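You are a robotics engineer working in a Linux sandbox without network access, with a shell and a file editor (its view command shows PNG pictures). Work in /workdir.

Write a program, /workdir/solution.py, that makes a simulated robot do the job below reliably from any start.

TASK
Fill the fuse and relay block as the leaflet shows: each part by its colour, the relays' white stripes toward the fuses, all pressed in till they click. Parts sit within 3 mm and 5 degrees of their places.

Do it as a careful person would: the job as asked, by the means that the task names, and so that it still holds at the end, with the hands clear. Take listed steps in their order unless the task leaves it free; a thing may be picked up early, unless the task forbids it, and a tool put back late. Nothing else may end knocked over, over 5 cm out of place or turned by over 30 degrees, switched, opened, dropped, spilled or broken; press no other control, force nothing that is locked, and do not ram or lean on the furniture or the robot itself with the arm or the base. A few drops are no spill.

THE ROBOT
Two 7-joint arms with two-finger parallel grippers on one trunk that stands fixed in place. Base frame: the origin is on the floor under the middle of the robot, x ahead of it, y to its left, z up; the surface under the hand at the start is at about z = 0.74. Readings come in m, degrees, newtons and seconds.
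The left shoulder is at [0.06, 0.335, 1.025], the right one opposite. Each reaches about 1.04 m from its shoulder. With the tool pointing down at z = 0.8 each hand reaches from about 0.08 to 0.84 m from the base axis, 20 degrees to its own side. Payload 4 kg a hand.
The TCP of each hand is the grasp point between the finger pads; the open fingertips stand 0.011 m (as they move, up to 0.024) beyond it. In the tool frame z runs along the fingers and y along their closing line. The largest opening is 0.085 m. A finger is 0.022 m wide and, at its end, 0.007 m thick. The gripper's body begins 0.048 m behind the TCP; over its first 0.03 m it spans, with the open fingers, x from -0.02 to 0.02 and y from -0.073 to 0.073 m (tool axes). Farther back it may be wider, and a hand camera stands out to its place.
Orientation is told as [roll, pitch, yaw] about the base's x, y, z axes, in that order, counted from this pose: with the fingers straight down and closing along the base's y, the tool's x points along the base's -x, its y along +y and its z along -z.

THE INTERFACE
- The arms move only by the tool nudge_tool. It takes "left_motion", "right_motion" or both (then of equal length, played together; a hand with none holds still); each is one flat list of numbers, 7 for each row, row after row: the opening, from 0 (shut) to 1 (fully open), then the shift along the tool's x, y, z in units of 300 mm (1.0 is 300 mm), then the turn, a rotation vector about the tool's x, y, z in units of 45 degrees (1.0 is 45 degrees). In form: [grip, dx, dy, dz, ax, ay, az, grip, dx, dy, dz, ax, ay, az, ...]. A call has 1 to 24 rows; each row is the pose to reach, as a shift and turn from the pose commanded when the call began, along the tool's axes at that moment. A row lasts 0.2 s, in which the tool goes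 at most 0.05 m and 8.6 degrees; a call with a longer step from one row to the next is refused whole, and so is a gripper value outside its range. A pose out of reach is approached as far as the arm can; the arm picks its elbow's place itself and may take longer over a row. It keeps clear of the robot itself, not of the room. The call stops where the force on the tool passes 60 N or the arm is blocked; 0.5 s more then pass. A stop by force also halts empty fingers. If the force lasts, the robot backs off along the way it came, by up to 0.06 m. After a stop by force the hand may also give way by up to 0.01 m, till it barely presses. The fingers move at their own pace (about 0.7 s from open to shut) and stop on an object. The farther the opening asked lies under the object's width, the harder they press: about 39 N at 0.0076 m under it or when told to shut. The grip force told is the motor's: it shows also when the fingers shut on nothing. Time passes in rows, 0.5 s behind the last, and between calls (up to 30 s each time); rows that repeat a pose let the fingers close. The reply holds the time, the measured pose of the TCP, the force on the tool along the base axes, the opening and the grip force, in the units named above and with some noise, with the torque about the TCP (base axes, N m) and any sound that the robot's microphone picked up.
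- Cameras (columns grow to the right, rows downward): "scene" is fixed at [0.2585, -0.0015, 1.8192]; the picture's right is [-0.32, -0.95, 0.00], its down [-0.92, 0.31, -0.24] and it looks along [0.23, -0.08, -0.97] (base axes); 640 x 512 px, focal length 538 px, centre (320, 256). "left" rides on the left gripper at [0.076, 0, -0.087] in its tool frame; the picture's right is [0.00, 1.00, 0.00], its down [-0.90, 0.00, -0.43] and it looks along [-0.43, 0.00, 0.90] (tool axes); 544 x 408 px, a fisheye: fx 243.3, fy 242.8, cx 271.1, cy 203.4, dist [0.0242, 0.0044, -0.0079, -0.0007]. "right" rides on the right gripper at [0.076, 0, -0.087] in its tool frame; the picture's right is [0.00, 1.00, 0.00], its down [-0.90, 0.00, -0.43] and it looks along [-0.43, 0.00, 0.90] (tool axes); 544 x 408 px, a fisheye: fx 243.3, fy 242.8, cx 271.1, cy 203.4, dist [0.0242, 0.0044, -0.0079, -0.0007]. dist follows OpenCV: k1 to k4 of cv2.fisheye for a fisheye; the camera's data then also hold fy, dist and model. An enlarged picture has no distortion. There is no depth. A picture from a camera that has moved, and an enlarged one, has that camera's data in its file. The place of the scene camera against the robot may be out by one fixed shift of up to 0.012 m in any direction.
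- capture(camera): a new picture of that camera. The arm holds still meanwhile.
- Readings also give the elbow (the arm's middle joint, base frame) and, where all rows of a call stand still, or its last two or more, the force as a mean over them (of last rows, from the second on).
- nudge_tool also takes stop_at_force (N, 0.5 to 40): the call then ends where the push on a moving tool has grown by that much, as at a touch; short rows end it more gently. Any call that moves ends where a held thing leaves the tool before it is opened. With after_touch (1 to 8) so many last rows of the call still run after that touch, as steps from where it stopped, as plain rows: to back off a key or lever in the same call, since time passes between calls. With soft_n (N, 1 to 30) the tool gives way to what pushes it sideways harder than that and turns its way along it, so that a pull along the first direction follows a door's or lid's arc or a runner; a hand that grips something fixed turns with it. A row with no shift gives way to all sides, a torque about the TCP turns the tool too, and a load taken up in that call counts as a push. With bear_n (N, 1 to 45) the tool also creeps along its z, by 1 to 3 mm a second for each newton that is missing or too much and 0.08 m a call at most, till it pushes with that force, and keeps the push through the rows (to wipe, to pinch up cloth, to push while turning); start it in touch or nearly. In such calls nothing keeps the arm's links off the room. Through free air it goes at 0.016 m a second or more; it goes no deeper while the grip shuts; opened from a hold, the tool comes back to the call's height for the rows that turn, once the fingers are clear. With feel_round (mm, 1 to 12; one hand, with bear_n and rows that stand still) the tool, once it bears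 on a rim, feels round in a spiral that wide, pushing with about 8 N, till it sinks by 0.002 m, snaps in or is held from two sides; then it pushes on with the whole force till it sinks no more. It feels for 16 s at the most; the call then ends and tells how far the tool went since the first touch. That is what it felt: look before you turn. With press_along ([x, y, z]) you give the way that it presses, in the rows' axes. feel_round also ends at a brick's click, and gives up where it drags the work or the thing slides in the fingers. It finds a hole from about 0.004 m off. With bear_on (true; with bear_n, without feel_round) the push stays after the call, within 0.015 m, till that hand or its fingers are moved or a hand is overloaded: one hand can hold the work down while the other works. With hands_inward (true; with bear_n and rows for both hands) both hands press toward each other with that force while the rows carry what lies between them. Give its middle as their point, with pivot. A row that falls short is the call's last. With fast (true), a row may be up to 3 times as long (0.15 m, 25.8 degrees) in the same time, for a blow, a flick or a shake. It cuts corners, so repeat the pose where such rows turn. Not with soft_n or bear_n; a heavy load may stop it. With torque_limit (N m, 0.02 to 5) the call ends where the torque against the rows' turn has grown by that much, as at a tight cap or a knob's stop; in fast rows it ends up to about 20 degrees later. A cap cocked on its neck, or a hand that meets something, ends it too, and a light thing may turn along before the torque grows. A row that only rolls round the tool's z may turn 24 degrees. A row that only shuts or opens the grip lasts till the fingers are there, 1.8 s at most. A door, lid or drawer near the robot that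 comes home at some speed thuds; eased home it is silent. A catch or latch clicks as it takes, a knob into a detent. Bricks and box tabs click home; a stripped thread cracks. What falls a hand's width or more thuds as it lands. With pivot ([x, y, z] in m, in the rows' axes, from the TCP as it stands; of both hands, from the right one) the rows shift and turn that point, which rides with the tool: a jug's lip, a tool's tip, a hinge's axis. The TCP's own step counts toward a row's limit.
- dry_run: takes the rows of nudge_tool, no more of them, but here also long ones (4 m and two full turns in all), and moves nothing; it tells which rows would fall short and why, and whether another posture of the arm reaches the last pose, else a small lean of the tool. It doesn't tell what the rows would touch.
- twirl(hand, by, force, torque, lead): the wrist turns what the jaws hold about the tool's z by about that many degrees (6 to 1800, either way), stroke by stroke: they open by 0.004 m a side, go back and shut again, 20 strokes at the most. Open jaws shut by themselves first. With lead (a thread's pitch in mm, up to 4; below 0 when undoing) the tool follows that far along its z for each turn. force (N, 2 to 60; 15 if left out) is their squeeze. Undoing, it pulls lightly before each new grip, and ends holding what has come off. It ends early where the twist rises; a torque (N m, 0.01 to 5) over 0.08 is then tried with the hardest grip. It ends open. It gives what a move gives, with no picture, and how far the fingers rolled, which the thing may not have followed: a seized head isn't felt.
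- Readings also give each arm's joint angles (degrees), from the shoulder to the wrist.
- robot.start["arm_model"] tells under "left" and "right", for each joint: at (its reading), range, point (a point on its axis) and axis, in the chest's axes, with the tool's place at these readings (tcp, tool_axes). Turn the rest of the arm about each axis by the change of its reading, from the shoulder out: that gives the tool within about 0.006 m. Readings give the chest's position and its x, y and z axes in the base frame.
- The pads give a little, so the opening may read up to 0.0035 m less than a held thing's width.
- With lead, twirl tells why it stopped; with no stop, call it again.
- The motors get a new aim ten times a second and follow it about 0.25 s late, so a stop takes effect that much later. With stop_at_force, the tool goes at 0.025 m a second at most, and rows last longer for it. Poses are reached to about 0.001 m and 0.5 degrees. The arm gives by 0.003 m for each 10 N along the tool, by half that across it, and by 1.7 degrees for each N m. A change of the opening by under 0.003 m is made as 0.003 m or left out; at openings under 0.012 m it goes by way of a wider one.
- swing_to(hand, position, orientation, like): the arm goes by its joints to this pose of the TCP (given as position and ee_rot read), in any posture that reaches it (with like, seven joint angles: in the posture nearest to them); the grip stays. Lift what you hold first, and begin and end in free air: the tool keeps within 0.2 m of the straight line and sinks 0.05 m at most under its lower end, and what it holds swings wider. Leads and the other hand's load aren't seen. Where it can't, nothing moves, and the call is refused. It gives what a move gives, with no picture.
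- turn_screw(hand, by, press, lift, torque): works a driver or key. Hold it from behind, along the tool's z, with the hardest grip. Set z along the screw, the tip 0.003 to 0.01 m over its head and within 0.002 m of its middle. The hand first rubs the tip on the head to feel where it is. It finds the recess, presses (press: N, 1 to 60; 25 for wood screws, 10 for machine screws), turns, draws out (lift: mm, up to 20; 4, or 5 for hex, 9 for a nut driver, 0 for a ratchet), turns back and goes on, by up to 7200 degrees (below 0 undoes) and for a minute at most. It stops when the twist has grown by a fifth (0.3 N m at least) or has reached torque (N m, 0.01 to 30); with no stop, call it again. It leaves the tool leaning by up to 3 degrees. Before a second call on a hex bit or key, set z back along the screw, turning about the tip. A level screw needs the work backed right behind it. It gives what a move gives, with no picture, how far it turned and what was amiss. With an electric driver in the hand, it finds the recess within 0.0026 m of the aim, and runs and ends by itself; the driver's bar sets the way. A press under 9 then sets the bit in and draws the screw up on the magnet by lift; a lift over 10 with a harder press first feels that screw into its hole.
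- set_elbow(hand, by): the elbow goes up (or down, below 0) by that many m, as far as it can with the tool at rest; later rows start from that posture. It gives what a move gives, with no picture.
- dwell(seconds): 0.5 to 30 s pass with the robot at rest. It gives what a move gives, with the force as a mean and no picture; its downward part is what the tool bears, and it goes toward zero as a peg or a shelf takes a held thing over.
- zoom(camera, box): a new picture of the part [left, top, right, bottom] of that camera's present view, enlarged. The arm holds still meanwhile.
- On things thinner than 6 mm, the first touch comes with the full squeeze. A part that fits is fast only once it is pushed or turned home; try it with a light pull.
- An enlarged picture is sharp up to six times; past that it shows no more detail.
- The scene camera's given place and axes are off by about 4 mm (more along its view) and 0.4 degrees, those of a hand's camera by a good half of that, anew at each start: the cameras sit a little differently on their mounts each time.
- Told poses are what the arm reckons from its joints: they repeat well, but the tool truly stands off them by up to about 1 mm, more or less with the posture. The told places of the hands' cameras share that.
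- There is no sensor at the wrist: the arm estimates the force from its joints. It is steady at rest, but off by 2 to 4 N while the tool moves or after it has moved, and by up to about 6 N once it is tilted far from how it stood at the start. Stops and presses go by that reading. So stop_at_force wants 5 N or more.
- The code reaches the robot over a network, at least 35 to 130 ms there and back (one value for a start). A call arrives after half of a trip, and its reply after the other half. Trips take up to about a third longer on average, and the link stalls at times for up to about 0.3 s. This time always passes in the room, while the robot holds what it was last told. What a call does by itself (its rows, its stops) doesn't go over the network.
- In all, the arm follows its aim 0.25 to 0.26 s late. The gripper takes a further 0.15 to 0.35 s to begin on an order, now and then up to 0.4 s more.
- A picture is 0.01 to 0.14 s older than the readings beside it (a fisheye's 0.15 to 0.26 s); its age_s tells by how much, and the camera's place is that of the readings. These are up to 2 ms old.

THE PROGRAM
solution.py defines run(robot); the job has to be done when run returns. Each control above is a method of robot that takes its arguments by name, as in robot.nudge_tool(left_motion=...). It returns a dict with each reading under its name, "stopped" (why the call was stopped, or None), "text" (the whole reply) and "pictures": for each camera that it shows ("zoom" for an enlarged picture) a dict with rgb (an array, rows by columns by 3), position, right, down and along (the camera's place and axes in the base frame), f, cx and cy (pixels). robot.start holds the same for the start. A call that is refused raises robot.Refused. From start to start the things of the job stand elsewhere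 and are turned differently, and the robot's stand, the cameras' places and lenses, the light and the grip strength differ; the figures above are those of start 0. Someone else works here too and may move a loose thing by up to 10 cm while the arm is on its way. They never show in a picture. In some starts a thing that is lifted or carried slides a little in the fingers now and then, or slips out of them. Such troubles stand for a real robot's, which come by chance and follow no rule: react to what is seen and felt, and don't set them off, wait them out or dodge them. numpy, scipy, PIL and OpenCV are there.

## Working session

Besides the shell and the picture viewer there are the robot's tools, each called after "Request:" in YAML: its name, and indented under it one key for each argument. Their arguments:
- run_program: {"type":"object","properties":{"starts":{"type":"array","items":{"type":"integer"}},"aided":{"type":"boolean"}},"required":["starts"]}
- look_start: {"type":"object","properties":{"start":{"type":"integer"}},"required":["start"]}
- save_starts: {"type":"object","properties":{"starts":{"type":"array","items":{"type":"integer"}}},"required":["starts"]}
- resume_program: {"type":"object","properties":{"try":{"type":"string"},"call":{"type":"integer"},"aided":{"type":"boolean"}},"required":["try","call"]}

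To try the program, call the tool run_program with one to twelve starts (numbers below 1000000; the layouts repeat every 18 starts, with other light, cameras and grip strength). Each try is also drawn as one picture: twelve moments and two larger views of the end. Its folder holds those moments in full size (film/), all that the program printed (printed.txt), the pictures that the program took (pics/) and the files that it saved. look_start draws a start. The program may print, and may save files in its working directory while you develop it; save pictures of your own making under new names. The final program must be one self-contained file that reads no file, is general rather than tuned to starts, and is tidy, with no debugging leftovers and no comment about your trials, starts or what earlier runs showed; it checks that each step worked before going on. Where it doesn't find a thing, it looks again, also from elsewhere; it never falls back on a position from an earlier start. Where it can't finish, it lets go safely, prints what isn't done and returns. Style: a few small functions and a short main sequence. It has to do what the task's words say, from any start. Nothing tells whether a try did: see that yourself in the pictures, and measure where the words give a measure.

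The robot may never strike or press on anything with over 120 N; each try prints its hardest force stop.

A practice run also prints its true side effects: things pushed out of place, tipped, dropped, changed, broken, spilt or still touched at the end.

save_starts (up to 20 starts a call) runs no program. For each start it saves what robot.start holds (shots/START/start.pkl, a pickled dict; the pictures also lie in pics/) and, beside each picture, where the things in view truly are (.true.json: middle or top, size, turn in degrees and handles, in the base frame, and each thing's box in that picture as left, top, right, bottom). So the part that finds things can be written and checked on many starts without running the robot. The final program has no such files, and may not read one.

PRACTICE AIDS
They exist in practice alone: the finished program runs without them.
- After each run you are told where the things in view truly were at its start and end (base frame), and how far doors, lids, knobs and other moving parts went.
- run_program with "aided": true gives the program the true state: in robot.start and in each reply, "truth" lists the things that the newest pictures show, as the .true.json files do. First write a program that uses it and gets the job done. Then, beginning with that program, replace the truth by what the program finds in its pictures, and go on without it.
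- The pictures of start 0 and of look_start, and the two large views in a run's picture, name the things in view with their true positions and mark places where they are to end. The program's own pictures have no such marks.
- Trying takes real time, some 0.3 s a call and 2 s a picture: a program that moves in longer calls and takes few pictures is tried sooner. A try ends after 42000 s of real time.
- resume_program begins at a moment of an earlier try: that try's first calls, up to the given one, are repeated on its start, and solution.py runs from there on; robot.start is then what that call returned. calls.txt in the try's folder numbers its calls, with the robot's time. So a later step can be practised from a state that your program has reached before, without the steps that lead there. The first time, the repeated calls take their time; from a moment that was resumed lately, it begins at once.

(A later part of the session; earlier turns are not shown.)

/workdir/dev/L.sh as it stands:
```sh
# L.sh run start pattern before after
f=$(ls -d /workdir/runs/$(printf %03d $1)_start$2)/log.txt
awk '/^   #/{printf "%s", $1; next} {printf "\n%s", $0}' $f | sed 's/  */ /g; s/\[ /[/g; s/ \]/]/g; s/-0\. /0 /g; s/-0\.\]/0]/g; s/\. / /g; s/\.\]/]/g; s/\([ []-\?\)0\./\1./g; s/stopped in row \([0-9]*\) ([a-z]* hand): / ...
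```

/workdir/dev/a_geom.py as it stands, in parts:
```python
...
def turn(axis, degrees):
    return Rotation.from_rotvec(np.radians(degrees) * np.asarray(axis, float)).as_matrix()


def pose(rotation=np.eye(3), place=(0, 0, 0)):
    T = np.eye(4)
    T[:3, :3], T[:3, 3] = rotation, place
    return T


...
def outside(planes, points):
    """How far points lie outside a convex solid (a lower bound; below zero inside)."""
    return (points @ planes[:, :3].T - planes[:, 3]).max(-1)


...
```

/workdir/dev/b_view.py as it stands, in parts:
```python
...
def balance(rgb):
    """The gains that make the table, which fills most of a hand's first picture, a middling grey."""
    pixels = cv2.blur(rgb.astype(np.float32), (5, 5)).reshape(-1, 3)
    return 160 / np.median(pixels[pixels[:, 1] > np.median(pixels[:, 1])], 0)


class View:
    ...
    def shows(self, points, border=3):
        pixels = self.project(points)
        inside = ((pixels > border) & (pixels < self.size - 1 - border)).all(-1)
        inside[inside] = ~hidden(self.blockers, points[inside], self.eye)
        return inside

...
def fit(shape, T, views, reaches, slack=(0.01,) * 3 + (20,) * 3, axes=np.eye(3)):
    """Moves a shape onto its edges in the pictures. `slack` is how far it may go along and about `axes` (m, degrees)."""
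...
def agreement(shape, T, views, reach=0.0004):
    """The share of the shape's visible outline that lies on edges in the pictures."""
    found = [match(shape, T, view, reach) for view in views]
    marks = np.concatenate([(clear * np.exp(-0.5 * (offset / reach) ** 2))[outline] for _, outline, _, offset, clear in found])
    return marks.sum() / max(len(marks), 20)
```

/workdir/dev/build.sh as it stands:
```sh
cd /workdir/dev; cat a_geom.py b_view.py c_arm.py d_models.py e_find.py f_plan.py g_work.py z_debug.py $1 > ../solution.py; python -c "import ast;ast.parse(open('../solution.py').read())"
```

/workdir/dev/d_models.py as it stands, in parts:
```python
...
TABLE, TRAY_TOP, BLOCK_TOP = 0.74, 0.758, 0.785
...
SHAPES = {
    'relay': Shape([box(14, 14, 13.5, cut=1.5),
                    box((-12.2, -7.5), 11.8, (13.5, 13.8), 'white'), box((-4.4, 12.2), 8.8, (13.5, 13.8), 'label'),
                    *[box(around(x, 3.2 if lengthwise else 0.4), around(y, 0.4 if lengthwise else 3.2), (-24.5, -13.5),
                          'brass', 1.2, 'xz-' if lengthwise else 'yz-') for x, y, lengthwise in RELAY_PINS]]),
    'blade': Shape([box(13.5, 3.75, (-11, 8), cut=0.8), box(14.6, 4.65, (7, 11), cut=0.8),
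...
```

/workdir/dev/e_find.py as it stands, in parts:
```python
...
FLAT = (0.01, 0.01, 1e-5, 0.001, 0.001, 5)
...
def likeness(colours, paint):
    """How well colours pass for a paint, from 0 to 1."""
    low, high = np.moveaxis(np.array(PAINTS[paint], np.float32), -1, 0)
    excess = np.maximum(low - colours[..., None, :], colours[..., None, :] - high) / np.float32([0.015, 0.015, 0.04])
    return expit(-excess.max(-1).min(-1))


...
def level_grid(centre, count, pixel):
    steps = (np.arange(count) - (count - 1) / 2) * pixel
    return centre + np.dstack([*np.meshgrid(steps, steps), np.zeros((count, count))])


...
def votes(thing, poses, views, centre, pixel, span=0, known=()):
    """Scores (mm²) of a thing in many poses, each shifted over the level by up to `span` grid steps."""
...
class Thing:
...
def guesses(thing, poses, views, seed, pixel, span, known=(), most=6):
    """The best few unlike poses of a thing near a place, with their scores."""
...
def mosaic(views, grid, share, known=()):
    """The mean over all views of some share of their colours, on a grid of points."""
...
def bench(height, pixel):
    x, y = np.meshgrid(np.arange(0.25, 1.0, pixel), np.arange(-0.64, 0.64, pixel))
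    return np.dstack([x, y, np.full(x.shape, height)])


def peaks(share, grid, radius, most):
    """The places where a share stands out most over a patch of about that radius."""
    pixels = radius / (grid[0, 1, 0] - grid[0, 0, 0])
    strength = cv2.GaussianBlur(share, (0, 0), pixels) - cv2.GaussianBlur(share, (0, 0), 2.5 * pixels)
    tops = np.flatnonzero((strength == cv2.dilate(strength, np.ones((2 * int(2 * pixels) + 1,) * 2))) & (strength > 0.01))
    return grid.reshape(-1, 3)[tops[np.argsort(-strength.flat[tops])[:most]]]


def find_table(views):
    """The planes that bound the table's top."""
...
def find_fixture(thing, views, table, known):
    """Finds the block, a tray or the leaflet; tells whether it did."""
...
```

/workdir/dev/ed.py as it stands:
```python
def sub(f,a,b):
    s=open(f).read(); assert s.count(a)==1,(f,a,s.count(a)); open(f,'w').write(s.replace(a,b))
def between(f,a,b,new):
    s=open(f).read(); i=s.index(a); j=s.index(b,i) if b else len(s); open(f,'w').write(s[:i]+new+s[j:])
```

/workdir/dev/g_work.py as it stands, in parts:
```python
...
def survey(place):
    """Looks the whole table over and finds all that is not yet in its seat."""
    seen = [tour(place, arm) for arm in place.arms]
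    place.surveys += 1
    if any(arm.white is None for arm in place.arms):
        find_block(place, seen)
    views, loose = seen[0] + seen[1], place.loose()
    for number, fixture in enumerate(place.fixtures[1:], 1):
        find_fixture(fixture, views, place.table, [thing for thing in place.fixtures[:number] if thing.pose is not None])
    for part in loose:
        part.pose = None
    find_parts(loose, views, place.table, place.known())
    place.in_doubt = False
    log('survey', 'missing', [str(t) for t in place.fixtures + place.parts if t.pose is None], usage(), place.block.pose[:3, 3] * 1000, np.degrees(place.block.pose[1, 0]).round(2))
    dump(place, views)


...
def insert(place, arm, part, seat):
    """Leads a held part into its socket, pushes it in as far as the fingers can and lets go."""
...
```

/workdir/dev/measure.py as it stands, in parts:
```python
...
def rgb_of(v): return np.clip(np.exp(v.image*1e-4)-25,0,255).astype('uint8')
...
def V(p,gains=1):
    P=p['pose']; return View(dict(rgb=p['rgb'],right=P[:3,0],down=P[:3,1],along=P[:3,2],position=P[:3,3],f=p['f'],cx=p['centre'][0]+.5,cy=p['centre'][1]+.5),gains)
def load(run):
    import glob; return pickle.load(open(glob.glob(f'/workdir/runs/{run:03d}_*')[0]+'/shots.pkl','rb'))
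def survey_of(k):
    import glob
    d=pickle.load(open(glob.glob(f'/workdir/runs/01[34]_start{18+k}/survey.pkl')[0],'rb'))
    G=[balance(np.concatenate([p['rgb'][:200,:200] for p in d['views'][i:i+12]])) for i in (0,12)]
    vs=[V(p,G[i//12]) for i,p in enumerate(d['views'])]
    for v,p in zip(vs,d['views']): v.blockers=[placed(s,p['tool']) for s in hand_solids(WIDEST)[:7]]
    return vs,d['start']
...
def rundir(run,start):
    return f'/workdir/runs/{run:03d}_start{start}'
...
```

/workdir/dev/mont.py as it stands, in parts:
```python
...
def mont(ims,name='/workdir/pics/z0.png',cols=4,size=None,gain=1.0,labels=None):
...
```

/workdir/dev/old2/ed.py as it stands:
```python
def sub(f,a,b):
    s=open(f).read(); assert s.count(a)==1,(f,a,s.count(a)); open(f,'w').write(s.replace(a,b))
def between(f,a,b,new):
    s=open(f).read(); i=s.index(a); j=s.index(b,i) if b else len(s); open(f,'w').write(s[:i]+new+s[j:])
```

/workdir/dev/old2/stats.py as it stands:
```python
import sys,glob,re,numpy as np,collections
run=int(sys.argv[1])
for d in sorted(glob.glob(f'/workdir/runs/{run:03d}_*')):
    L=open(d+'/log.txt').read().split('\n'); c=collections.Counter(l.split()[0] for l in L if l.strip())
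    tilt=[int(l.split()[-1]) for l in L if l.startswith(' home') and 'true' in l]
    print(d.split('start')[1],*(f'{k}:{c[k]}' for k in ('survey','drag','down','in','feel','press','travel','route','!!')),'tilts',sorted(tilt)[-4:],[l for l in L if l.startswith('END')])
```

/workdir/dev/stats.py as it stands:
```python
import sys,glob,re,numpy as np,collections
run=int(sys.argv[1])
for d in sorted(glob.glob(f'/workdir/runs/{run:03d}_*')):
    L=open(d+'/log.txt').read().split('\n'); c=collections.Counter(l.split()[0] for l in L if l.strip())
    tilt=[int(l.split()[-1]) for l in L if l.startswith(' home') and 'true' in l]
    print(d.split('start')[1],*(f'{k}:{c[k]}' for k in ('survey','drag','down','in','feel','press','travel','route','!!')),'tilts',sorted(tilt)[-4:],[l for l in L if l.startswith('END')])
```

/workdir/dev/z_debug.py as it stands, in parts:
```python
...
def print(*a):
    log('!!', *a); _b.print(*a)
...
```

```bash
cd /workdir/dev; cat > t22.py <<'EOF'
from measure import *
import sys,time
def test(name,vs):
    b=Thing('block','black'); t0=time.time(); ok=find_fixture(b,vs,find_table(vs),[]); t1=time.time()-t0
    near=[v for v in vs if v.shows(level_grid(b.pose[:3,3],7,0.04)).sum()>5]; out=[]
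    for dy,yaw in ((0,0),(0.046,0),(-0.046,0),(0,180),(-0.046,180)):
        T=b.pose@pose(turn(Z,yaw),(0,dy,0)); T=fit(SHAPES['block'],T,near,[0.003,0.002,0.002,0.001,0.001],FLAT)
        out.append((round(agreement(SHAPES['block'],T,near,0.0015),2),int(votes(b,T[None],near,T[:3,3],0.002)[0,0])))
    print(name,b.pose[:2,3],round(t1),[(float(a),v) for a,v in out],flush=True)
for k in map(int,sys.argv[1:]):
    if k==102:
        d=pickle.load(open(rundir(20,102)+'/survey1.pkl','rb')); st=pickle.load(open('/workdir/shots/102/start.pkl','rb')); vs=[]
        for p in d['views']:
            v=V(dict(p,rgb=cv2.imdecode(p['rgb'],1)),balance(st['pictures']['left' if p['pose'][1,3]>0.0 and len(vs)<len(d['views'])//2 else 'right']['rgb'])); v.blockers=p['blockers']; vs.append(v)
        n=len(vs)//2; test(k,vs[:n-4]+vs[n:-4])
    else: test(k,survey_of(k)[0])
EOF
export OMP_NUM_THREADS=1 OPENBLAS_NUM_THREADS=1; python t22.py 102 0 1 2 3 4 5 6 7 > /tmp/a.txt 2>&1 & python t22.py 8 9 10 11 12 13 14 15 16 17 > /tmp/b.txt 2>&1; wait; cat /tmp/a.txt /tmp/b.txt
```

```text
102 [0.585 0.044] 8 [(0.9, 7982), (0.59, 4320), (0.62, 4432), (0.57, 4314), (0.55, 4886)]
0 [ 0.585 -0.056] 4 [(0.93, 11008), (0.66, 7218), (0.65, 6681), (0.64, 7482), (0.55, 7418)]
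1 [0.585 0.143] 4 [(0.82, 9895), (0.51, 5835), (0.57, 5564), (0.5, 6096), (0.49, 6220)]
2 [0.585 0.094] 4 [(0.83, 9884), (0.56, 5902), (0.59, 6102), (0.58, 6268), (0.51, 6340)]
3 [0.584 0.093] 4 [(0.89, 11090), (0.59, 6567), (0.62, 6752), (0.59, 6635), (0.51, 6722)]
4 [0.638 0.041] 4 [(0.75, 11470), (0.58, 7473), (0.57, 6916), (0.57, 7464), (0.53, 7885)]
5 [0.585 0.045] 4 [(0.89, 9857), (0.62, 6244), (0.67, 6306), (0.6, 6391), (0.53, 6524)]
6 [ 0.586 -0.056] 4 [(0.9, 10557), (0.63, 6808), (0.64, 6307), (0.62, 7157), (0.52, 7061)]
7 [0.635 0.045] 3 [(0.77, 12592), (0.56, 8625), (0.63, 8129), (0.58, 8840), (0.55, 9163)]
8 [ 0.586 -0.056] 4 [(0.81, 9569), (0.55, 6243), (0.58, 5745), (0.59, 6766), (0.49, 6847)]
9 [0.635 0.043] 4 [(0.93, 13806), (0.66, 8992), (0.72, 8635), (0.64, 9070), (0.57, 8989)]
10 [ 0.586 -0.061] 4 [(0.81, 9358), (0.57, 6296), (0.6, 5684), (0.59, 6482), (0.53, 6897)]
11 [0.635 0.094] 4 [(0.91, 14258), (0.61, 8789), (0.63, 8701), (0.6, 8802), (0.52, 8747)]
12 [0.584 0.042] 4 [(0.92, 12021), (0.64, 7555), (0.67, 7657), (0.63, 7608), (0.55, 7927)]
13 [ 0.585 -0.056] 4 [(0.87, 9724), (0.64, 6037), (0.63, 5623), (0.63, 6347), (0.54, 6587)]
14 [0.635 0.044] 4 [(0.96, 14159), (0.64, 9195), (0.69, 8479), (0.64, 9128), (0.57, 9215)]
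15 [0.585 0.043] 4 [(0.74, 9814), (0.51, 6408), (0.59, 6169), (0.52, 6382), (0.49, 6721)]
16 [0.585 0.044] 4 [(0.94, 10649), (0.66, 6844), (0.71, 6895), (0.64, 6827), (0.57, 6967)]
17 [0.585 0.093] 4 [(0.82, 10355), (0.56, 6138), (0.6, 6460), (0.59, 6186), (0.53, 6266)]
```

```bash
cd /workdir/dev; python - <<'EOF'
from ed import *
sub('g_work.py',"    if any(arm.white is None for arm in place.arms):\n","    if not any(part.seated for part in place.parts):\n")
EOF
bash build.sh; python -c "import sys; sys.path.insert(0,'/workdir'); import solution"
```

```text
(no output)
```

Request:
run_program:
  starts: [102,217,220,15,14,225,237,221,233,226]

```text
start 102: the program ran to its end; ended at 1862 s after 1112 calls; force stops 0; side effects: none; picture: runs/023_start102/film.png
truly, at the start (base frame, m): black cube relay middle [0.56, 0.386, 0.766], turned -95.0 degrees; blue cube relay middle [0.85, 0.242, 0.754], turned -173.0 degrees; grey cube relay middle [0.554, 0.33, 0.766], turned -95.0 degrees; black cube relay middle [0.61, 0.325, 0.766], turned -95.0 degrees; blue cube relay middle [0.722, 0.253, 0.754], turned -171.0 degrees; yellow blade fuse middle [0.484, -0.28, 0.763], turned -91.0 degrees; red blade fuse middle [0.8, -0.318, 0.744], turned 19.0 degrees; green blade fuse middle [0.693, -0.158, 0.744], turned -7.0 degrees; orange blade fuse middle [0.483, -0.336, 0.763], turned -91.0 degrees; yellow blade fuse middle [0.54, -0.282, 0.763], turned -91.0 degrees; blue blade fuse middle [0.449, -0.065, 0.744], turned -38.0 degrees; green cartridge fuse middle [0.374, -0.305, 0.754], turned -85.0 degrees; pink cartridge fuse middle [0.611, 0.197, 0.747], turned -176.0 degrees; yellow cartridge fuse middle [0.492, 0.299, 0.765],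 turned 103.0 degrees; pink cartridge fuse middle [0.488, -0.144, 0.747], turned 10.0 degrees; red cartridge fuse middle [0.426, -0.228, 0.765], turned 58.0 degrees
truly, at the end (base frame, m): black cube relay middle [0.641, -0.002, 0.793], turned -91.0 degrees; blue cube relay middle [0.641, -0.048, 0.793], turned -90.0 degrees; grey cube relay middle [0.641, 0.044, 0.793], turned -90.0 degrees; black cube relay middle [0.641, 0.136, 0.793], turned -90.0 degrees; blue cube relay middle [0.641, 0.09, 0.793], turned -90.0 degrees; yellow blade fuse middle [0.585, -0.013, 0.79], turned -90.0 degrees; red blade fuse middle [0.585, 0.101, 0.79], turned -90.0 degrees; green blade fuse middle [0.585, 0.063, 0.79], turned 90.0 degrees; orange blade fuse middle [0.585, 0.025, 0.79], turned -90.0 degrees; yellow blade fuse middle [0.585, 0.139, 0.79], turned 90.0 degrees; blue blade fuse middle [0.585, -0.051, 0.79], turned -90.0 degrees; green cartridge fuse middle [0.531, 0.136, 0.788], turned 90.0 degrees; pink cartridge fuse middle [0.531, -0.002, 0.789], turned 91.0 degrees; yellow cartridge fuse middle [0.531, 0.044, 0.789], turned 91.0 degrees; pink cartridge fuse middle [0.531, 0.09, 0.789], turned 91.0 degrees; red cartridge fuse middle [0.531, -0.048, 0.789], turned 90.0 degrees
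no hold on the blue relay

start 217: the program ran to its end; ended at 2874 s after 1909 calls; force stops 0; side effects: none; picture: runs/023_start217/film.png
truly, at the start (base frame, m): black cube relay middle [0.586, 0.529, 0.754], turned -157.0 degrees; blue cube relay middle [0.768, 0.446, 0.754], turned 61.0 degrees; grey cube relay middle [0.562, 0.42, 0.766], turned -91.0 degrees; black cube relay middle [0.685, 0.409, 0.754], turned 124.0 degrees; blue cube relay middle [0.617, 0.363, 0.766], turned -91.0 degrees; yellow blade fuse middle [0.547, -0.156, 0.763], turned -90.0 degrees; red blade fuse middle [0.798, -0.213, 0.744], turned -53.0 degrees; green blade fuse middle [0.703, -0.055, 0.744], turned -156.0 degrees; orange blade fuse middle [0.487, -0.328, 0.744], turned -69.0 degrees; yellow blade fuse middle [0.827, -0.147, 0.744], turned 25.0 degrees; blue blade fuse middle [0.547, -0.1, 0.763], turned -90.0 degrees; green cartridge fuse middle [0.487, -0.269, 0.747], turned -176.0 degrees; pink cartridge fuse middle [0.548, 0.339, 0.765], turned -34.0 degrees; yellow cartridge fuse middle [0.511, 0.348, 0.765], turned 16.0 degrees; pink cartridge fuse middle [0.472, -0.115, 0.765], turned 147.0 degrees; red cartridge fuse middle [0.491, -0.156, 0.772], turned -90.0 degrees
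truly, at the end (base frame, m): black cube relay middle [0.641, 0.236, 0.793], turned -90.0 degrees; blue cube relay middle [0.641, 0.052, 0.793], turned -90.0 degrees; grey cube relay middle [0.641, 0.144, 0.793], turned -90.0 degrees; black cube relay middle [0.641, 0.098, 0.793], turned -91.0 degrees; blue cube relay middle [0.641, 0.19, 0.793], turned -90.0 degrees; yellow blade fuse middle [0.585, 0.239, 0.79], turned 90.0 degrees; red blade fuse middle [0.798, -0.213, 0.744], turned -53.0 degrees; green blade fuse middle [0.585, 0.163, 0.79], turned -90.0 degrees; orange blade fuse middle [0.585, 0.125, 0.79], turned -90.0 degrees; yellow blade fuse middle [0.585, 0.087, 0.79], turned -90.0 degrees; blue blade fuse middle [0.585, 0.049, 0.79], turned 90.0 degrees; green cartridge fuse middle [0.531, 0.236, 0.789], turned 90.0 degrees; pink cartridge fuse middle [0.531, 0.098, 0.789], turned 90.0 degrees; yellow cartridge fuse middle [0.531, 0.144, 0.789], turned 90.0 degrees; pink cartridge fuse middle [0.531, 0.19, 0.789], turned 90.0 degrees; red cartridge fuse middle [0.531, 0.052, 0.789], turned -90.0 degrees
no hold on the green blade
the green blade is gone
a blade is not found
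the yellow blade does not find its socket
the green blade is not home
the yellow blade does not find its socket
the hand is not where it should be
a blade is not found
a blade is not found
a blade is not found
Not done: the red blade in socket 2 of its row.

start 220: the program ran to its end; ended at 1937 s after 1179 calls; force stops 0; side effects: none; picture: runs/023_start220/film.png
truly, at the start (base frame, m): black cube relay middle [0.604, 0.339, 0.766], turned -84.0 degrees; blue cube relay middle [0.681, 0.443, 0.754], turned 120.0 degrees; grey cube relay middle [0.609, 0.283, 0.766], turned -84.0 degrees; black cube relay middle [0.745, 0.262, 0.754], turned 146.0 degrees; blue cube relay middle [0.771, 0.199, 0.754], turned -52.0 degrees; yellow blade fuse middle [0.635, -0.265, 0.763], turned -90.0 degrees; red blade fuse middle [0.772, -0.34, 0.744], turned 171.0 degrees; green blade fuse middle [0.683, -0.161, 0.745], turned 108.0 degrees; orange blade fuse middle [0.502, -0.311, 0.744], turned 64.0 degrees; yellow blade fuse middle [0.881, -0.221, 0.744], turned 22.0 degrees; blue blade fuse middle [0.644, -0.159, 0.744], turned 132.0 degrees; green cartridge fuse middle [0.582, -0.381, 0.747], turned -180.0 degrees; pink cartridge fuse middle [0.642, 0.243, 0.765], turned -86.0 degrees; yellow cartridge fuse middle [0.489, 0.195, 0.747], turned 157.0 degrees; pink cartridge fuse middle [0.546, -0.162, 0.747], turned 144.0 degrees; red cartridge fuse middle [0.519, -0.29, 0.75], turned -102.0 degrees
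truly, at the end (base frame, m): black cube relay middle [0.691, -0.002, 0.793], turned -91.0 degrees; blue cube relay middle [0.691, -0.048, 0.793], turned -90.0 degrees; grey cube relay middle [0.691, 0.044, 0.793], turned -90.0 degrees; black cube relay middle [0.691, 0.136, 0.793], turned -90.0 degrees; blue cube relay middle [0.691, 0.09, 0.793], turned -90.0 degrees; yellow blade fuse middle [0.635, -0.013, 0.79], turned 90.0 degrees; red blade fuse middle [0.635, 0.101, 0.79], turned -90.0 degrees; green blade fuse middle [0.635, 0.063, 0.79], turned -90.0 degrees; orange blade fuse middle [0.635, 0.025, 0.79], turned -90.0 degrees; yellow blade fuse middle [0.635, 0.139, 0.79], turned -90.0 degrees; blue blade fuse middle [0.635, -0.051, 0.79], turned 90.0 degrees; green cartridge fuse middle [0.581, 0.136, 0.789], turned -90.0 degrees; pink cartridge fuse middle [0.581, -0.002, 0.789], turned 90.0 degrees; yellow cartridge fuse middle [0.581, 0.044, 0.788], turned -89.0 degrees; pink cartridge fuse middle [0.581, 0.09, 0.789], turned 90.0 degrees; red cartridge fuse middle [0.581, -0.048, 0.789], turned -91.0 degrees
the green cartridge slipped out

start 15: the program ran to its end; ended at 1827 s after 1110 calls; force stops 0; side effects: none; picture: runs/023_start15/film.png
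truly, at the start (base frame, m): black cube relay middle [0.577, 0.419, 0.754], turned -59.0 degrees; blue cube relay middle [0.641, 0.361, 0.766], turned -90.0 degrees; grey cube relay middle [0.585, 0.305, 0.766], turned -90.0 degrees; black cube relay middle [0.641, 0.305, 0.766], turned -90.0 degrees; blue cube relay middle [0.701, 0.171, 0.754], turned 11.0 degrees; yellow blade fuse middle [0.585, -0.265, 0.763], turned -90.0 degrees; red blade fuse middle [0.667, -0.387, 0.744], turned 137.0 degrees; green blade fuse middle [0.76, -0.171, 0.744], turned -3.0 degrees; orange blade fuse middle [0.585, -0.321, 0.763], turned -90.0 degrees; yellow blade fuse middle [0.641, -0.265, 0.763], turned -90.0 degrees; blue blade fuse middle [0.462, -0.071, 0.744], turned -178.0 degrees; green cartridge fuse middle [0.521, -0.298, 0.765], turned 121.0 degrees; pink cartridge fuse middle [0.6, 0.187, 0.747], turned -85.0 degrees; yellow cartridge fuse middle [0.452, 0.229, 0.747], turned 117.0 degrees; pink cartridge fuse middle [0.559, -0.144, 0.749], turned 93.0 degrees; red cartridge fuse middle [0.475, -0.23, 0.747], turned 11.0 degrees
truly, at the end (base frame, m): black cube relay middle [0.641, 0.136, 0.793], turned -89.0 degrees; blue cube relay middle [0.641, 0.09, 0.793], turned -90.0 degrees; grey cube relay middle [0.641, 0.044, 0.793], turned -90.0 degrees; black cube relay middle [0.641, -0.002, 0.793], turned -90.0 degrees; blue cube relay middle [0.641, -0.048, 0.793], turned -90.0 degrees; yellow blade fuse middle [0.585, 0.139, 0.79], turned 90.0 degrees; red blade fuse middle [0.585, 0.101, 0.79], turned -90.0 degrees; green blade fuse middle [0.585, 0.063, 0.79], turned -90.0 degrees; orange blade fuse middle [0.585, 0.025, 0.79], turned -90.0 degrees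; yellow blade fuse middle [0.585, -0.013, 0.79], turned -90.0 degrees; blue blade fuse middle [0.585, -0.051, 0.79], turned -90.0 degrees; green cartridge fuse middle [0.531, 0.136, 0.789], turned 91.0 degrees; pink cartridge fuse middle [0.531, 0.09, 0.789], turned -91.0 degrees; yellow cartridge fuse middle [0.531, 0.044, 0.789], turned 89.0 degrees; pink cartridge fuse middle [0.531, -0.002, 0.789], turned -90.0 degrees; red cartridge fuse middle [0.531, -0.048, 0.789], turned 89.0 degrees
the green cartridge is gone

start 14: the program ran to its end; ended at 1531 s after 917 calls; force stops 0; side effects: none; picture: runs/023_start14/film.png
truly, at the start (base frame, m): black cube relay middle [0.672, 0.402, 0.766], turned -78.0 degrees; blue cube relay middle [0.727, 0.413, 0.766], turned -78.0 degrees; grey cube relay middle [0.683, 0.347, 0.766], turned -78.0 degrees; black cube relay middle [0.738, 0.358, 0.766], turned -78.0 degrees; blue cube relay middle [0.768, 0.188, 0.754], turned 103.0 degrees; yellow blade fuse middle [0.63, -0.258, 0.763], turned -86.0 degrees; red blade fuse middle [0.766, -0.43, 0.744], turned 81.0 degrees; green blade fuse middle [0.681, -0.198, 0.763], turned -86.0 degrees; orange blade fuse middle [0.605, -0.396, 0.744], turned 110.0 degrees; yellow blade fuse middle [0.685, -0.254, 0.763], turned -86.0 degrees; blue blade fuse middle [0.625, -0.202, 0.763], turned -86.0 degrees; green cartridge fuse middle [0.529, -0.326, 0.754], turned -79.0 degrees; pink cartridge fuse middle [0.696, 0.274, 0.765], turned -41.0 degrees; yellow cartridge fuse middle [0.483, 0.231, 0.747], turned -29.0 degrees; pink cartridge fuse middle [0.533, -0.244, 0.758], turned -114.0 degrees; red cartridge fuse middle [0.574, -0.262,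 0.772], turned -86.0 degrees
truly, at the end (base frame, m): black cube relay middle [0.691, 0.136, 0.793], turned -90.0 degrees; blue cube relay middle [0.691, 0.09, 0.793], turned -90.0 degrees; grey cube relay middle [0.691, 0.044, 0.794], turned -90.0 degrees; black cube relay middle [0.691, -0.002, 0.794], turned -90.0 degrees; blue cube relay middle [0.691, -0.049, 0.794], turned -90.0 degrees; yellow blade fuse middle [0.635, 0.139, 0.79], turned 90.0 degrees; red blade fuse middle [0.635, 0.101, 0.79], turned -90.0 degrees; green blade fuse middle [0.635, 0.063, 0.79], turned -90.0 degrees; orange blade fuse middle [0.635, 0.025, 0.79], turned -90.0 degrees; yellow blade fuse middle [0.635, -0.013, 0.79], turned 90.0 degrees; blue blade fuse middle [0.635, -0.051, 0.79], turned -90.0 degrees; green cartridge fuse middle [0.581, 0.136, 0.788], turned -89.0 degrees; pink cartridge fuse middle [0.581, 0.09, 0.789], turned 90.0 degrees; yellow cartridge fuse middle [0.581, 0.044, 0.788], turned 90.0 degrees; pink cartridge fuse middle [0.581, -0.002, 0.789], turned 90.0 degrees; red cartridge fuse middle [0.581, -0.048, 0.789], turned -90.0 degrees

start 225: the program ran to its end; ended at 1764 s after 1088 calls; force stops 0; side effects: none; picture: runs/023_start225/film.png
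truly, at the start (base frame, m): black cube relay middle [0.641, 0.387, 0.766], turned -89.0 degrees; blue cube relay middle [0.828, 0.29, 0.754], turned 63.0 degrees; grey cube relay middle [0.642, 0.331, 0.766], turned -89.0 degrees; black cube relay middle [0.698, 0.332, 0.766], turned -89.0 degrees; blue cube relay middle [0.701, 0.206, 0.754], turned 175.0 degrees; yellow blade fuse middle [0.635, -0.265, 0.763], turned -90.0 degrees; red blade fuse middle [0.869, -0.301, 0.744], turned 76.0 degrees; green blade fuse middle [0.761, -0.213, 0.744], turned 105.0 degrees; orange blade fuse middle [0.699, -0.415, 0.744], turned 46.0 degrees; yellow blade fuse middle [0.768, -0.147, 0.744], turned -7.0 degrees; blue blade fuse middle [0.635, -0.209, 0.763], turned -90.0 degrees; green cartridge fuse middle [0.514, -0.374, 0.747], turned -74.0 degrees; pink cartridge fuse middle [0.612, 0.198, 0.749], turned -134.0 degrees; yellow cartridge fuse middle [0.528, 0.274, 0.747], turned -49.0 degrees; pink cartridge fuse middle [0.559, -0.159, 0.747], turned -159.0 degrees; red cartridge fuse middle [0.535, -0.301, 0.747], turned -28.0 degrees
truly, at the end (base frame, m): black cube relay middle [0.691, 0.136, 0.793], turned -90.0 degrees; blue cube relay middle [0.691, 0.09, 0.793], turned -90.0 degrees; grey cube relay middle [0.691, 0.044, 0.793], turned -90.0 degrees; black cube relay middle [0.691, -0.002, 0.793], turned -90.0 degrees; blue cube relay middle [0.69, -0.048, 0.794], turned -90.0 degrees; yellow blade fuse middle [0.635, -0.013, 0.79], turned 90.0 degrees; red blade fuse middle [0.635, 0.101, 0.79], turned -90.0 degrees; green blade fuse middle [0.635, 0.063, 0.79], turned 90.0 degrees; orange blade fuse middle [0.635, 0.025, 0.79], turned -90.0 degrees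; yellow blade fuse middle [0.635, 0.139, 0.79], turned 90.0 degrees; blue blade fuse middle [0.635, -0.051, 0.79], turned -90.0 degrees; green cartridge fuse middle [0.581, 0.136, 0.789], turned 90.0 degrees; pink cartridge fuse middle [0.581, -0.002, 0.789], turned -90.0 degrees; yellow cartridge fuse middle [0.581, 0.044, 0.789], turned 91.0 degrees; pink cartridge fuse middle [0.581, 0.09, 0.788], turned 90.0 degrees; red cartridge fuse middle [0.581, -0.048, 0.789], turned 89.0 degrees
the pink cartridge slipped out

start 237: the program ran to its end; ended at 3351 s after 2148 calls; force stops 2, the hardest at 60 N; side effects: none; picture: runs/023_start237/film.png
truly, at the start (base frame, m): black cube relay middle [0.521, 0.508, 0.754], turned 129.0 degrees; blue cube relay middle [0.724, 0.47, 0.754], turned 159.0 degrees; grey cube relay middle [0.585, 0.355, 0.766], turned -90.0 degrees; black cube relay middle [0.776, 0.354, 0.754], turned -28.0 degrees; blue cube relay middle [0.704, 0.252, 0.754], turned 160.0 degrees; yellow blade fuse middle [0.516, -0.193, 0.763], turned -86.0 degrees; red blade fuse middle [0.805, -0.161, 0.744], turned 143.0 degrees; green blade fuse middle [0.69, -0.101, 0.744], turned -71.0 degrees; orange blade fuse middle [0.676, -0.345, 0.744], turned -173.0 degrees; yellow blade fuse middle [0.702, -0.188, 0.744], turned 103.0 degrees; blue blade fuse middle [0.484, -0.091, 0.744], turned -44.0 degrees; green cartridge fuse middle [0.402, -0.261, 0.747], turned -152.0 degrees; pink cartridge fuse middle [0.626, 0.307, 0.765], turned -78.0 degrees; yellow cartridge fuse middle [0.503, 0.325, 0.765], turned -24.0 degrees; pink cartridge fuse middle [0.407, -0.158, 0.749], turned 137.0 degrees; red cartridge fuse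 middle [0.419, -0.196, 0.749], turned -142.0 degrees
truly, at the end (base frame, m): black cube relay middle [0.641, 0.186, 0.793], turned -90.0 degrees; blue cube relay middle [0.349, -0.099, 0.759], turned -90.0 degrees; grey cube relay middle [0.585, 0.355, 0.766], turned -90.0 degrees; black cube relay middle [0.641, 0.14, 0.793], turned -90.0 degrees; blue cube relay middle [0.35, -0.2, 0.759], turned -90.0 degrees; yellow blade fuse middle [0.585, 0.037, 0.79], turned -90.0 degrees; red blade fuse middle [0.585, 0.151, 0.79], turned -90.0 degrees; orange blade fuse middle [0.585, 0.075, 0.79], turned -90.0 degrees; yellow blade fuse middle [0.585, 0.189, 0.79], turned -90.0 degrees; blue blade fuse middle [0.585, -0.001, 0.79], turned -90.0 degrees; green cartridge fuse middle [0.531, 0.186, 0.789], turned -90.0 degrees; pink cartridge fuse middle [0.531, 0.14, 0.789], turned 91.0 degrees; yellow cartridge fuse middle [0.531, 0.094, 0.789], turned -90.0 degrees; pink cartridge fuse middle [0.531, 0.048, 0.789], turned -89.0 degrees; red cartridge fuse middle [0.531, 0.002, 0.789], turned -90.0 degrees; white harness plug middle [0.625, -0.049, 0.799], turned 90.0 degrees
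the black relay is not home
the hand is not where it should be
the hand is not where it should be
the hand is not where it should be
the hand is not where it should be
the hand is not where it should be
the hand is not where it should be
the hand is not where it should be
the hand is not where it should be
the hand is not where it should be
no hold on the green cartridge
the yellow cartridge is not home
the yellow cartridge is not home
Not done: the blue relay in socket 2 of its row.
Not done: the grey relay in socket 3 of its row.
Not done: the black relay in socket 4 of its row.
Not done: the blue relay in socket 5 of its row.

start 221: the program ran to its end; ended at 1617 s after 962 calls; force stops 0; side effects: none; picture: runs/023_start221/film.png
truly, at the start (base frame, m): black cube relay middle [0.573, 0.384, 0.766], turned -86.0 degrees; blue cube relay middle [0.629, 0.387, 0.766], turned -86.0 degrees; grey cube relay middle [0.577, 0.328, 0.766], turned -86.0 degrees; black cube relay middle [0.633, 0.331, 0.766], turned -86.0 degrees; blue cube relay middle [0.636, 0.275, 0.766], turned -86.0 degrees; yellow blade fuse middle [0.585, -0.265, 0.763], turned -90.0 degrees; red blade fuse middle [0.737, -0.389, 0.744], turned -74.0 degrees; green blade fuse middle [0.641, -0.209, 0.763], turned -90.0 degrees; orange blade fuse middle [0.585, -0.321, 0.763], turned -90.0 degrees; yellow blade fuse middle [0.684, -0.145, 0.744], turned -92.0 degrees; blue blade fuse middle [0.601, -0.146, 0.744], turned 24.0 degrees; green cartridge fuse middle [0.444, -0.325, 0.747], turned 164.0 degrees; pink cartridge fuse middle [0.587, 0.186, 0.747], turned 89.0 degrees; yellow cartridge fuse middle [0.451, 0.162, 0.747], turned -154.0 degrees; pink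 cartridge fuse middle [0.486, -0.16, 0.747], turned -60.0 degrees; red cartridge fuse middle [0.467, -0.235, 0.747], turned 71.0 degrees
truly, at the end (base frame, m): black cube relay middle [0.641, 0.136, 0.793], turned -90.0 degrees; blue cube relay middle [0.641, -0.048, 0.793], turned -91.0 degrees; grey cube relay middle [0.641, 0.044, 0.793], turned -90.0 degrees; black cube relay middle [0.641, -0.002, 0.793], turned -90.0 degrees; blue cube relay middle [0.641, 0.09, 0.793], turned -90.0 degrees; yellow blade fuse middle [0.585, -0.013, 0.79], turned -90.0 degrees; red blade fuse middle [0.585, 0.101, 0.79], turned -90.0 degrees; green blade fuse middle [0.585, 0.063, 0.79], turned 90.0 degrees; orange blade fuse middle [0.585, 0.025, 0.79], turned -90.0 degrees; green cartridge fuse middle [0.531, 0.136, 0.788], turned 89.0 degrees; pink cartridge fuse middle [0.531, -0.002, 0.789], turned 91.0 degrees; yellow cartridge fuse middle [0.531, 0.044, 0.789], turned 89.0 degrees; pink cartridge fuse middle [0.531, 0.09, 0.788], turned 91.0 degrees; red cartridge fuse middle [0.531, -0.048, 0.788], turned 90.0 degrees; white harness plug middle [0.625, -0.099, 0.799], turned -90.0 degrees; brown harness plug middle [0.545, -0.099, 0.799], turned -91.0 degrees

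start 233: the program ran to its end; ended at 1818 s after 1054 calls; force stops 0; side effects: none; picture: runs/023_start233/film.png
truly, at the start (base frame, m): black cube relay middle [0.585, 0.411, 0.766], turned -90.0 degrees; blue cube relay middle [0.741, 0.433, 0.754], turned -73.0 degrees; grey cube relay middle [0.585, 0.355, 0.766], turned -90.0 degrees; black cube relay middle [0.721, 0.31, 0.754], turned -1.0 degrees; blue cube relay middle [0.726, 0.233, 0.754], turned -125.0 degrees; yellow blade fuse middle [0.585, -0.215, 0.763], turned -90.0 degrees; red blade fuse middle [0.745, -0.319, 0.744], turned -114.0 degrees; green blade fuse middle [0.709, -0.12, 0.744], turned -108.0 degrees; orange blade fuse middle [0.424, -0.275, 0.744], turned 129.0 degrees; yellow blade fuse middle [0.786, -0.211, 0.744], turned 169.0 degrees; blue blade fuse middle [0.469, 0.018, 0.744], turned 114.0 degrees; green cartridge fuse middle [0.509, -0.318, 0.749], turned -158.0 degrees; pink cartridge fuse middle [0.589, 0.245, 0.747], turned -160.0 degrees; yellow cartridge fuse middle [0.491, 0.265, 0.749], turned -164.0 degrees; pink cartridge fuse middle [0.483, -0.149, 0.747], turned -178.0 degrees; red cartridge fuse middle [0.484, -0.222, 0.747], turned 159.0 degrees
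truly, at the end (base frame, m): black cube relay middle [0.641, 0.048, 0.793], turned -90.0 degrees; blue cube relay middle [0.641, 0.14, 0.793], turned -90.0 degrees; grey cube relay middle [0.641, 0.094, 0.793], turned -90.0 degrees; black cube relay middle [0.641, 0.186, 0.793], turned -90.0 degrees; blue cube relay middle [0.641, 0.002, 0.793], turned -90.0 degrees; yellow blade fuse middle [0.585, 0.037, 0.79], turned -90.0 degrees; red blade fuse middle [0.585, 0.151, 0.79], turned -90.0 degrees; green blade fuse middle [0.585, 0.113, 0.79], turned -90.0 degrees; orange blade fuse middle [0.585, 0.075, 0.79], turned -90.0 degrees; yellow blade fuse middle [0.585, 0.189, 0.79], turned 90.0 degrees; blue blade fuse middle [0.585, -0.001, 0.79], turned -90.0 degrees; green cartridge fuse middle [0.531, 0.186, 0.789], turned 89.0 degrees; pink cartridge fuse middle [0.531, 0.14, 0.789], turned 90.0 degrees; yellow cartridge fuse middle [0.531, 0.094, 0.789], turned 90.0 degrees; pink cartridge fuse middle [0.531, 0.048, 0.789], turned 90.0 degrees; red cartridge fuse middle [0.531, 0.002, 0.789], turned 89.0 degrees

start 226: the program ran to its end; ended at 1981 s after 1246 calls; force stops 0; side effects: none; picture: runs/023_start226/film.png
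truly, at the start (base frame, m): black cube relay middle [0.593, 0.331, 0.754], turned -171.0 degrees; blue cube relay middle [0.787, 0.257, 0.754], turned 104.0 degrees; grey cube relay middle [0.585, 0.205, 0.766], turned -90.0 degrees; black cube relay middle [0.641, 0.205, 0.766], turned -90.0 degrees; blue cube relay middle [0.713, 0.051, 0.754], turned -136.0 degrees; yellow blade fuse middle [0.585, -0.365, 0.763], turned -90.0 degrees; red blade fuse middle [0.641, -0.421, 0.763], turned -90.0 degrees; green blade fuse middle [0.699, -0.173, 0.744], turned -174.0 degrees; orange blade fuse middle [0.647, -0.516, 0.744], turned 65.0 degrees; yellow blade fuse middle [0.731, -0.362, 0.744], turned -45.0 degrees; blue blade fuse middle [0.585, -0.309, 0.763], turned -90.0 degrees; green cartridge fuse middle [0.469, -0.438, 0.747], turned -10.0 degrees; pink cartridge fuse middle [0.553, 0.101, 0.749], turned -169.0 degrees; yellow cartridge fuse middle [0.477, 0.111, 0.747], turned 40.0 degrees; pink cartridge fuse middle [0.47, -0.282, 0.747], turned -14.0 degrees; red cartridge fuse middle [0.481, -0.387, 0.747], turned 75.0 degrees
truly, at the end (base frame, m): black cube relay middle [0.641, 0.036, 0.793], turned -90.0 degrees; blue cube relay middle [0.641, -0.01, 0.793], turned -90.0 degrees; grey cube relay middle [0.641, -0.056, 0.793], turned -90.0 degrees; black cube relay middle [0.641, -0.102, 0.793], turned -90.0 degrees; yellow blade fuse middle [0.585, -0.113, 0.79], turned -90.0 degrees; red blade fuse middle [0.585, 0.001, 0.79], turned -90.0 degrees; green blade fuse middle [0.585, -0.037, 0.79], turned 90.0 degrees; orange blade fuse middle [0.585, -0.075, 0.79], turned -90.0 degrees; yellow blade fuse middle [0.585, 0.039, 0.79], turned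 -90.0 degrees; blue blade fuse middle [0.585, -0.151, 0.79], turned -90.0 degrees; green cartridge fuse middle [0.531, 0.036, 0.789], turned 90.0 degrees; pink cartridge fuse middle [0.531, -0.01, 0.789], turned 90.0 degrees; yellow cartridge fuse middle [0.531, -0.056, 0.788], turned 91.0 degrees; pink cartridge fuse middle [0.531, -0.102, 0.789], turned 90.0 degrees; red cartridge fuse middle [0.531, -0.148, 0.789], turned 90.0 degrees; white harness plug middle [0.625, -0.199, 0.799], turned -90.0 degrees
the hand is not where it should be
the brown plug is not home
```

```bash
cd /workdir/dev
python stats.py 23; W=190 bash L.sh 23 237 "calibrated" 0 75 1 | head -90
```

```text
102 survey:2 drag:1 down:26 in:19 feel:0 press:54 travel:0 route:0 !!:1 tilts [] ['END 18 1861.6 257MB 387s elbows 1.107 1.0499']
14 survey:1 drag:0 down:23 in:18 feel:0 press:45 travel:0 route:3 !!:0 tilts [] ['END 18 1530.8 257MB 207s elbows 1.0882 1.047']
15 survey:2 drag:0 down:25 in:19 feel:1 press:55 travel:0 route:0 !!:1 tilts [] ['END 18 1827.2 258MB 329s elbows 1.0489 1.0388']
217 survey:11 drag:0 down:29 in:30 feel:9 press:54 travel:2 route:0 !!:11 tilts [] ['END 17 2874.5 256MB 995s elbows 1.1181 1.113']
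220 survey:2 drag:1 down:28 in:21 feel:3 press:45 travel:1 route:0 !!:1 tilts [] ['END 18 1937.1 266MB 315s elbows 1.0329 1.0811']
221 survey:1 drag:1 down:22 in:19 feel:1 press:55 travel:0 route:0 !!:0 tilts [] ['END 18 1617.3 256MB 218s elbows 1.1277 1.084']
225 survey:2 drag:1 down:26 in:19 feel:1 press:45 travel:1 route:0 !!:1 tilts [] ['END 18 1763.7 257MB 309s elbows 1.069 1.017']
226 survey:3 drag:0 down:28 in:21 feel:2 press:56 travel:1 route:0 !!:2 tilts [] ['END 18 1981.3 257MB 329s elbows 1.0889 1.06']
233 survey:1 drag:0 down:27 in:18 feel:0 press:54 travel:0 route:0 !!:0 tilts [] ['END 18 1817.9 256MB 220s elbows 0.9461 1.1139']
237 survey:14 drag:1 down:35 in:17 feel:0 press:54 travel:4 route:0 !!:17 tilts [] ['END 14 3351.1 280MB 2127s elbows 1.1401 1.017']
calibrated 2 [3.957 .404 1.29] [-.189 -.204 -.024] [585.172 48.195 785.011] .18
calibrated 7 [3.142 1.125 2.719] [.1 .129 -.113] [585.873 47.782 785.011] .0
survey missing [] 264MB 203s [585.522 47.988 785.011] .09
104 black relay 0 left x [52, 38] [.772 .357 .753] [.641 .14 .799]
 seen black relay 915 .93 [-.5 -.2 .4] [0 -.5 -.3]#1
 down False [.8 -.7 -.8] [-.1 -.3 -.1] [2.5 .4 .1] .0384
contorted [-45.7 68.4 -50.6 93.2 -12.4 -2.1 76.3]
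 held 686 .88 [.4 .7 -.8] [-.3 -.3 .1] .0279#2
 block .61 [-.3 .3 .2] [0 0 -.1] 9#3
 held 642 .88 [-.2 -.1 .2] [.2 .3 0] .0279#4
 in [0 -.7 9.9] [-.1 .2 0] [0 2 4] 0
 bear 8 [-.1 .1 1.5] [-.2 0 -.1] [4 0 2] 0
 bear 15 [-.1 .2 -1.5] [-.3 -.2 -.1] [3 -1 15] 0
 bear 22 [-.2 .2 -1.5] [-.3 -.1 -.1] [1 0 23] 0
 bear 30 [-.2 .2 -1.6] [-.2 -.3 0] [1 0 30] 0
 eased [.6 -.1 -1.5] [-.1 .3 -.1] [-2 0 4] 0
 held 302 .87 [1 .5 -2.5] [-.5 .2 .8] .0279#5
 home 597 .82 [.7 -.5 .5] [.1 .1 -.1] #6
 before True False
 touch [.2 .4 .6] [-.2 -.1 -.4] [1 0 6]
 press 10 [.2 .4 .5] [-.1 -.1 -.4] [0 1 10] 0
 press 20 [.1 .5 .5] [-.3 -.3 -.4] [-1 0 20] 0
 press 32 [-.1 .6 .5] [-.5 -.8 -.4] [1 0 32] 0
 press 45 [-.3 .6 .5] [-.7 -1.2 -.4] [0 1 46] 0
 more [-.3 .6 .4] [-.7 -1.2 -.4] [-2.5 2.7 53] 0
 home 537 .81 [.4 -.8 0] [-.1 0 0] #7
!! the black relay is not home
calibrated 5 [3.523 .343 1.386] [-.216 -.101 -.074] [584.973 94.215 785.001] .24
calibrated 8 [2.659 .879 2.957] [.038 .203 -.035] [585.764 93.629 785.001] -.02
survey missing ['black relay'] 279MB 430s [585.368 93.922 785.001] .11
311 black relay 0 left x [52, 38] [.526 .503 .753] [.641 .186 .799]
 seen black relay 725 .9 [-.8 .3 .3] [-.3 .4 -.1]#8
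 down False [0 -.2 -.4] [0 .3 0] [-.1 1.7 .8] .038
 held 651 .88 [.4 -.1 -.1] [.1 -.2 .1] .0279#9
 block .7 [-.1 .6 -.1] [0 0 0] 9#10
 held 491 .76 [-.6 -.4 1.1] [-54.4 0 -70.6] .0279#11
!! the hand is not where it should be
calibrated 7 [4.466 .15 1.294] [-.259 -.271 .123] [585.059 93.981 785.001] -.01
calibrated 10 [3.149 1.084 2.727] [.062 .124 -.094] [585.916 93.577 785.001] .04
survey missing ['black relay'] 280MB 624s [585.488 93.779 785.001] .02
492 black relay 0 left x [0, 0] [.34 -.105 .764] [.641 .186 .799]
 seen black relay 887 .91 [.6 -.1 .5] [-.5 0 .2]#12
 down False [-.2 -.4 -.1] [.1 .1 .2] [.5 1.1 -.5] .0384
 held 494 .89 [0 .3 -.7] [-.2 -.2 -.3] .0279#13
 block .79 [.4 .1 .5] [0 0 .1] 1
 held 558 .91 [.2 -.1 -.2] [0 0 -.1] .0279#14
 in [-.2 0 8.7] [-.2 .1 .2] [0 1 2] 0
 bear 8 [.2 -.1 7.5] [-.3 -.2 .2] [0 0 7] 0
 bear 15 [-.2 -.1 6] [-.3 -.4 .1] [-1 1 14] 0
 bear 22 [-.4 -.1 4.8] [-.4 -.9 .1] [0 1 22] 0
 bear 30 [-.7 .1 0] [-.5 -1.1 .1] [-1 0 28] 1
 eased [-.3 .1 0] [-.3 -.3 .1] [2 0 3] 1
 home 699 .87 [-.1 .1 .9] [0 -.7 .1] #15
 before True True
 touch [.6 -.7 1] [.1 .1 0] [-3 0 6]
 press 10 [.5 -.6 1] [0 -.3 0] [-1 0 12] 0
 press 20 [.3 -.6 .9] [0 -.8 .1] [-1 0 21] 0
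 press 32 [.1 -.5 .6] [-.2 -1.4 .2] [1 1 34] 0
 home 664 .87 [-.1 .3 0] [-.1 -.1 .1] #16
595 blue relay 1 left x [7, 8] [.73 .468 .754] [.41 0 .754]
 seen blue relay 1101 .94 [-.5 .3 .4] [-.4 0 -.2]#17
 down False [-.3 .1 .1] [-.2 0 0] [1.9 1.2 1.1] .038
 held 635 .95 [.8 .6 -.4] [0 0 -.2] .0279#18
 set False [-.4 -.5 .2] [-.1 .2 -.3] [1 -.3 1.4]
636 blue relay 1 right x [60, 30] [.41 0 .754] [.641 .14 .799]
 seen blue relay 864 .93 [.2 -.4 .2] [-.4 -.6 -.3]#19
 down False [-.2 .2 -.5] [-.1 -.2 .1] [-4.9 -1.5 -1.4] .038
 held 780 .89 [-.2 .2 -.2] [0 -.5 -.1] .0279#20
 block .77 [-.8 .2 -.2] [0 0 0] 1
!! the hand is not where it should be
survey missing [] 280MB 787s [585.488 93.779 785.001] .02
733 blue relay 1 left x [1, 0] [.346 -.096 .764] [.641 .14 .799]
 seen blue relay 1034 .95 [.4 -.1 .8] [-.1 -.8 .1]#21
 down False [.1 -.4 .2] [0 0 .3] [1.2 .6 .3] .0376
 held 833 .91 [0 .4 -.7] [-.1 0 -.1] .0279#22
 block .87 [-.2 .4 .1] [0 0 0] 1
```

```bash
cd /workdir/dev; cat > t23.py <<'EOF'
from measure import *
d=pickle.load(open(rundir(23,237)+'/survey1.pkl','rb'))
vs=[]
for p in d['views']:
    v=V(dict(p,rgb=cv2.imdecode(p['rgb'],1))); v.blockers=p['blockers']; vs.append(v)
print(len(vs),[round(v.eye[2],2) for v in vs])
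tour=[v for v in vs if abs(v.eye[2]-1.087)<0.01]
table=find_table(tour); b=Thing('block','black')
grid=bench(BLOCK_TOP,0.008); share=mosaic(tour,grid,lambda c:likeness(c,'black'),[])
seeds=peaks(share*(outside(table,grid)<0),grid,0.056,3); print(seeds)
for seed in seeds:
    near=[v for v in tour if v.shows(level_grid(seed,7,0.04)).sum()>5]
    poses=np.array([pose(turn(Z,y),BLOCK_TOP*Z) for y in range(0,360,5)])
    print(len(near),[(round(s),T[:2,3],round(np.degrees(np.arctan2(T[1,0],T[0,0])))) for s,T in guesses(b,poses,near,seed,0.005,20,[],most=3)])
print(find_fixture(b,tour,table,[]),b.pose[:3,3])
mont([255*share[::-1,::-1].T[::1].T.swapaxes(0,1)[::1],255.*(outside(table,grid)<0)[::-1,::-1].swapaxes(0,1)]+[rgb_of(v) for v in tour if v.shows(np.array([[.585,.07,.785]]))[0]][:6],cols=4,size=280)
EOF
python t23.py
```

```text
56 [np.float64(1.08), np.float64(1.08), np.float64(1.08), np.float64(1.08), np.float64(1.08), np.float64(1.08), np.float64(1.08), np.float64(1.08), np.float64(1.08), np.float64(1.08), np.float64(1.08), np.float64(1.08), np.float64(1.08), np.float64(1.08), np.float64(1.08), np.float64(1.08), np.float64(1.08), np.float64(1.08), np.float64(1.09), np.float64(1.09), np.float64(1.09), np.float64(1.08), np.float64(1.08), np.float64(1.08), np.float64(1.03), np.float64(1.03), np.float64(1.03), np.float64(1.03), np.float64(1.09), np.float64(1.09), np.float64(1.09), np.float64(1.08), np.float64(1.08), np.float64(1.08), np.float64(1.09), np.float64(1.09), np.float64(1.09), np.float64(1.09), np.float64(1.09), np.float64(1.09), np.float64(1.08), np.float64(1.08), np.float64(1.08), np.float64(1.09), np.float64(1.09), np.float64(1.09), np.float64(1.09), np.float64(1.09), np.float64(1.09), np.float64(1.09), np.float64(1.09), np.float64(1.09), np.float64(1.03), np.float64(1.03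), np.float64(1.03), np.float64(1.03)]
[[ 0.578 -0.008  0.785]
 [ 0.994  0.36   0.785]
 [ 0.994 -0.304  0.785]]
14 [(7491, array([0.588, 0.092]), 0), (5837, array([0.588, 0.047]), 180), (1966, array([0.583, 0.017]), -150)]
6 [(1166, array([1.019, 0.43 ]), 170), (1088, array([1.039, 0.46 ]), -5), (912, array([1.004, 0.405]), 140)]
6 [(2496, array([ 1.044, -0.219]), 0), (2446, array([ 1.044, -0.269]), 180), (1784, array([ 1.074, -0.204]), 90)]
True [0.586 0.094 0.785]
```

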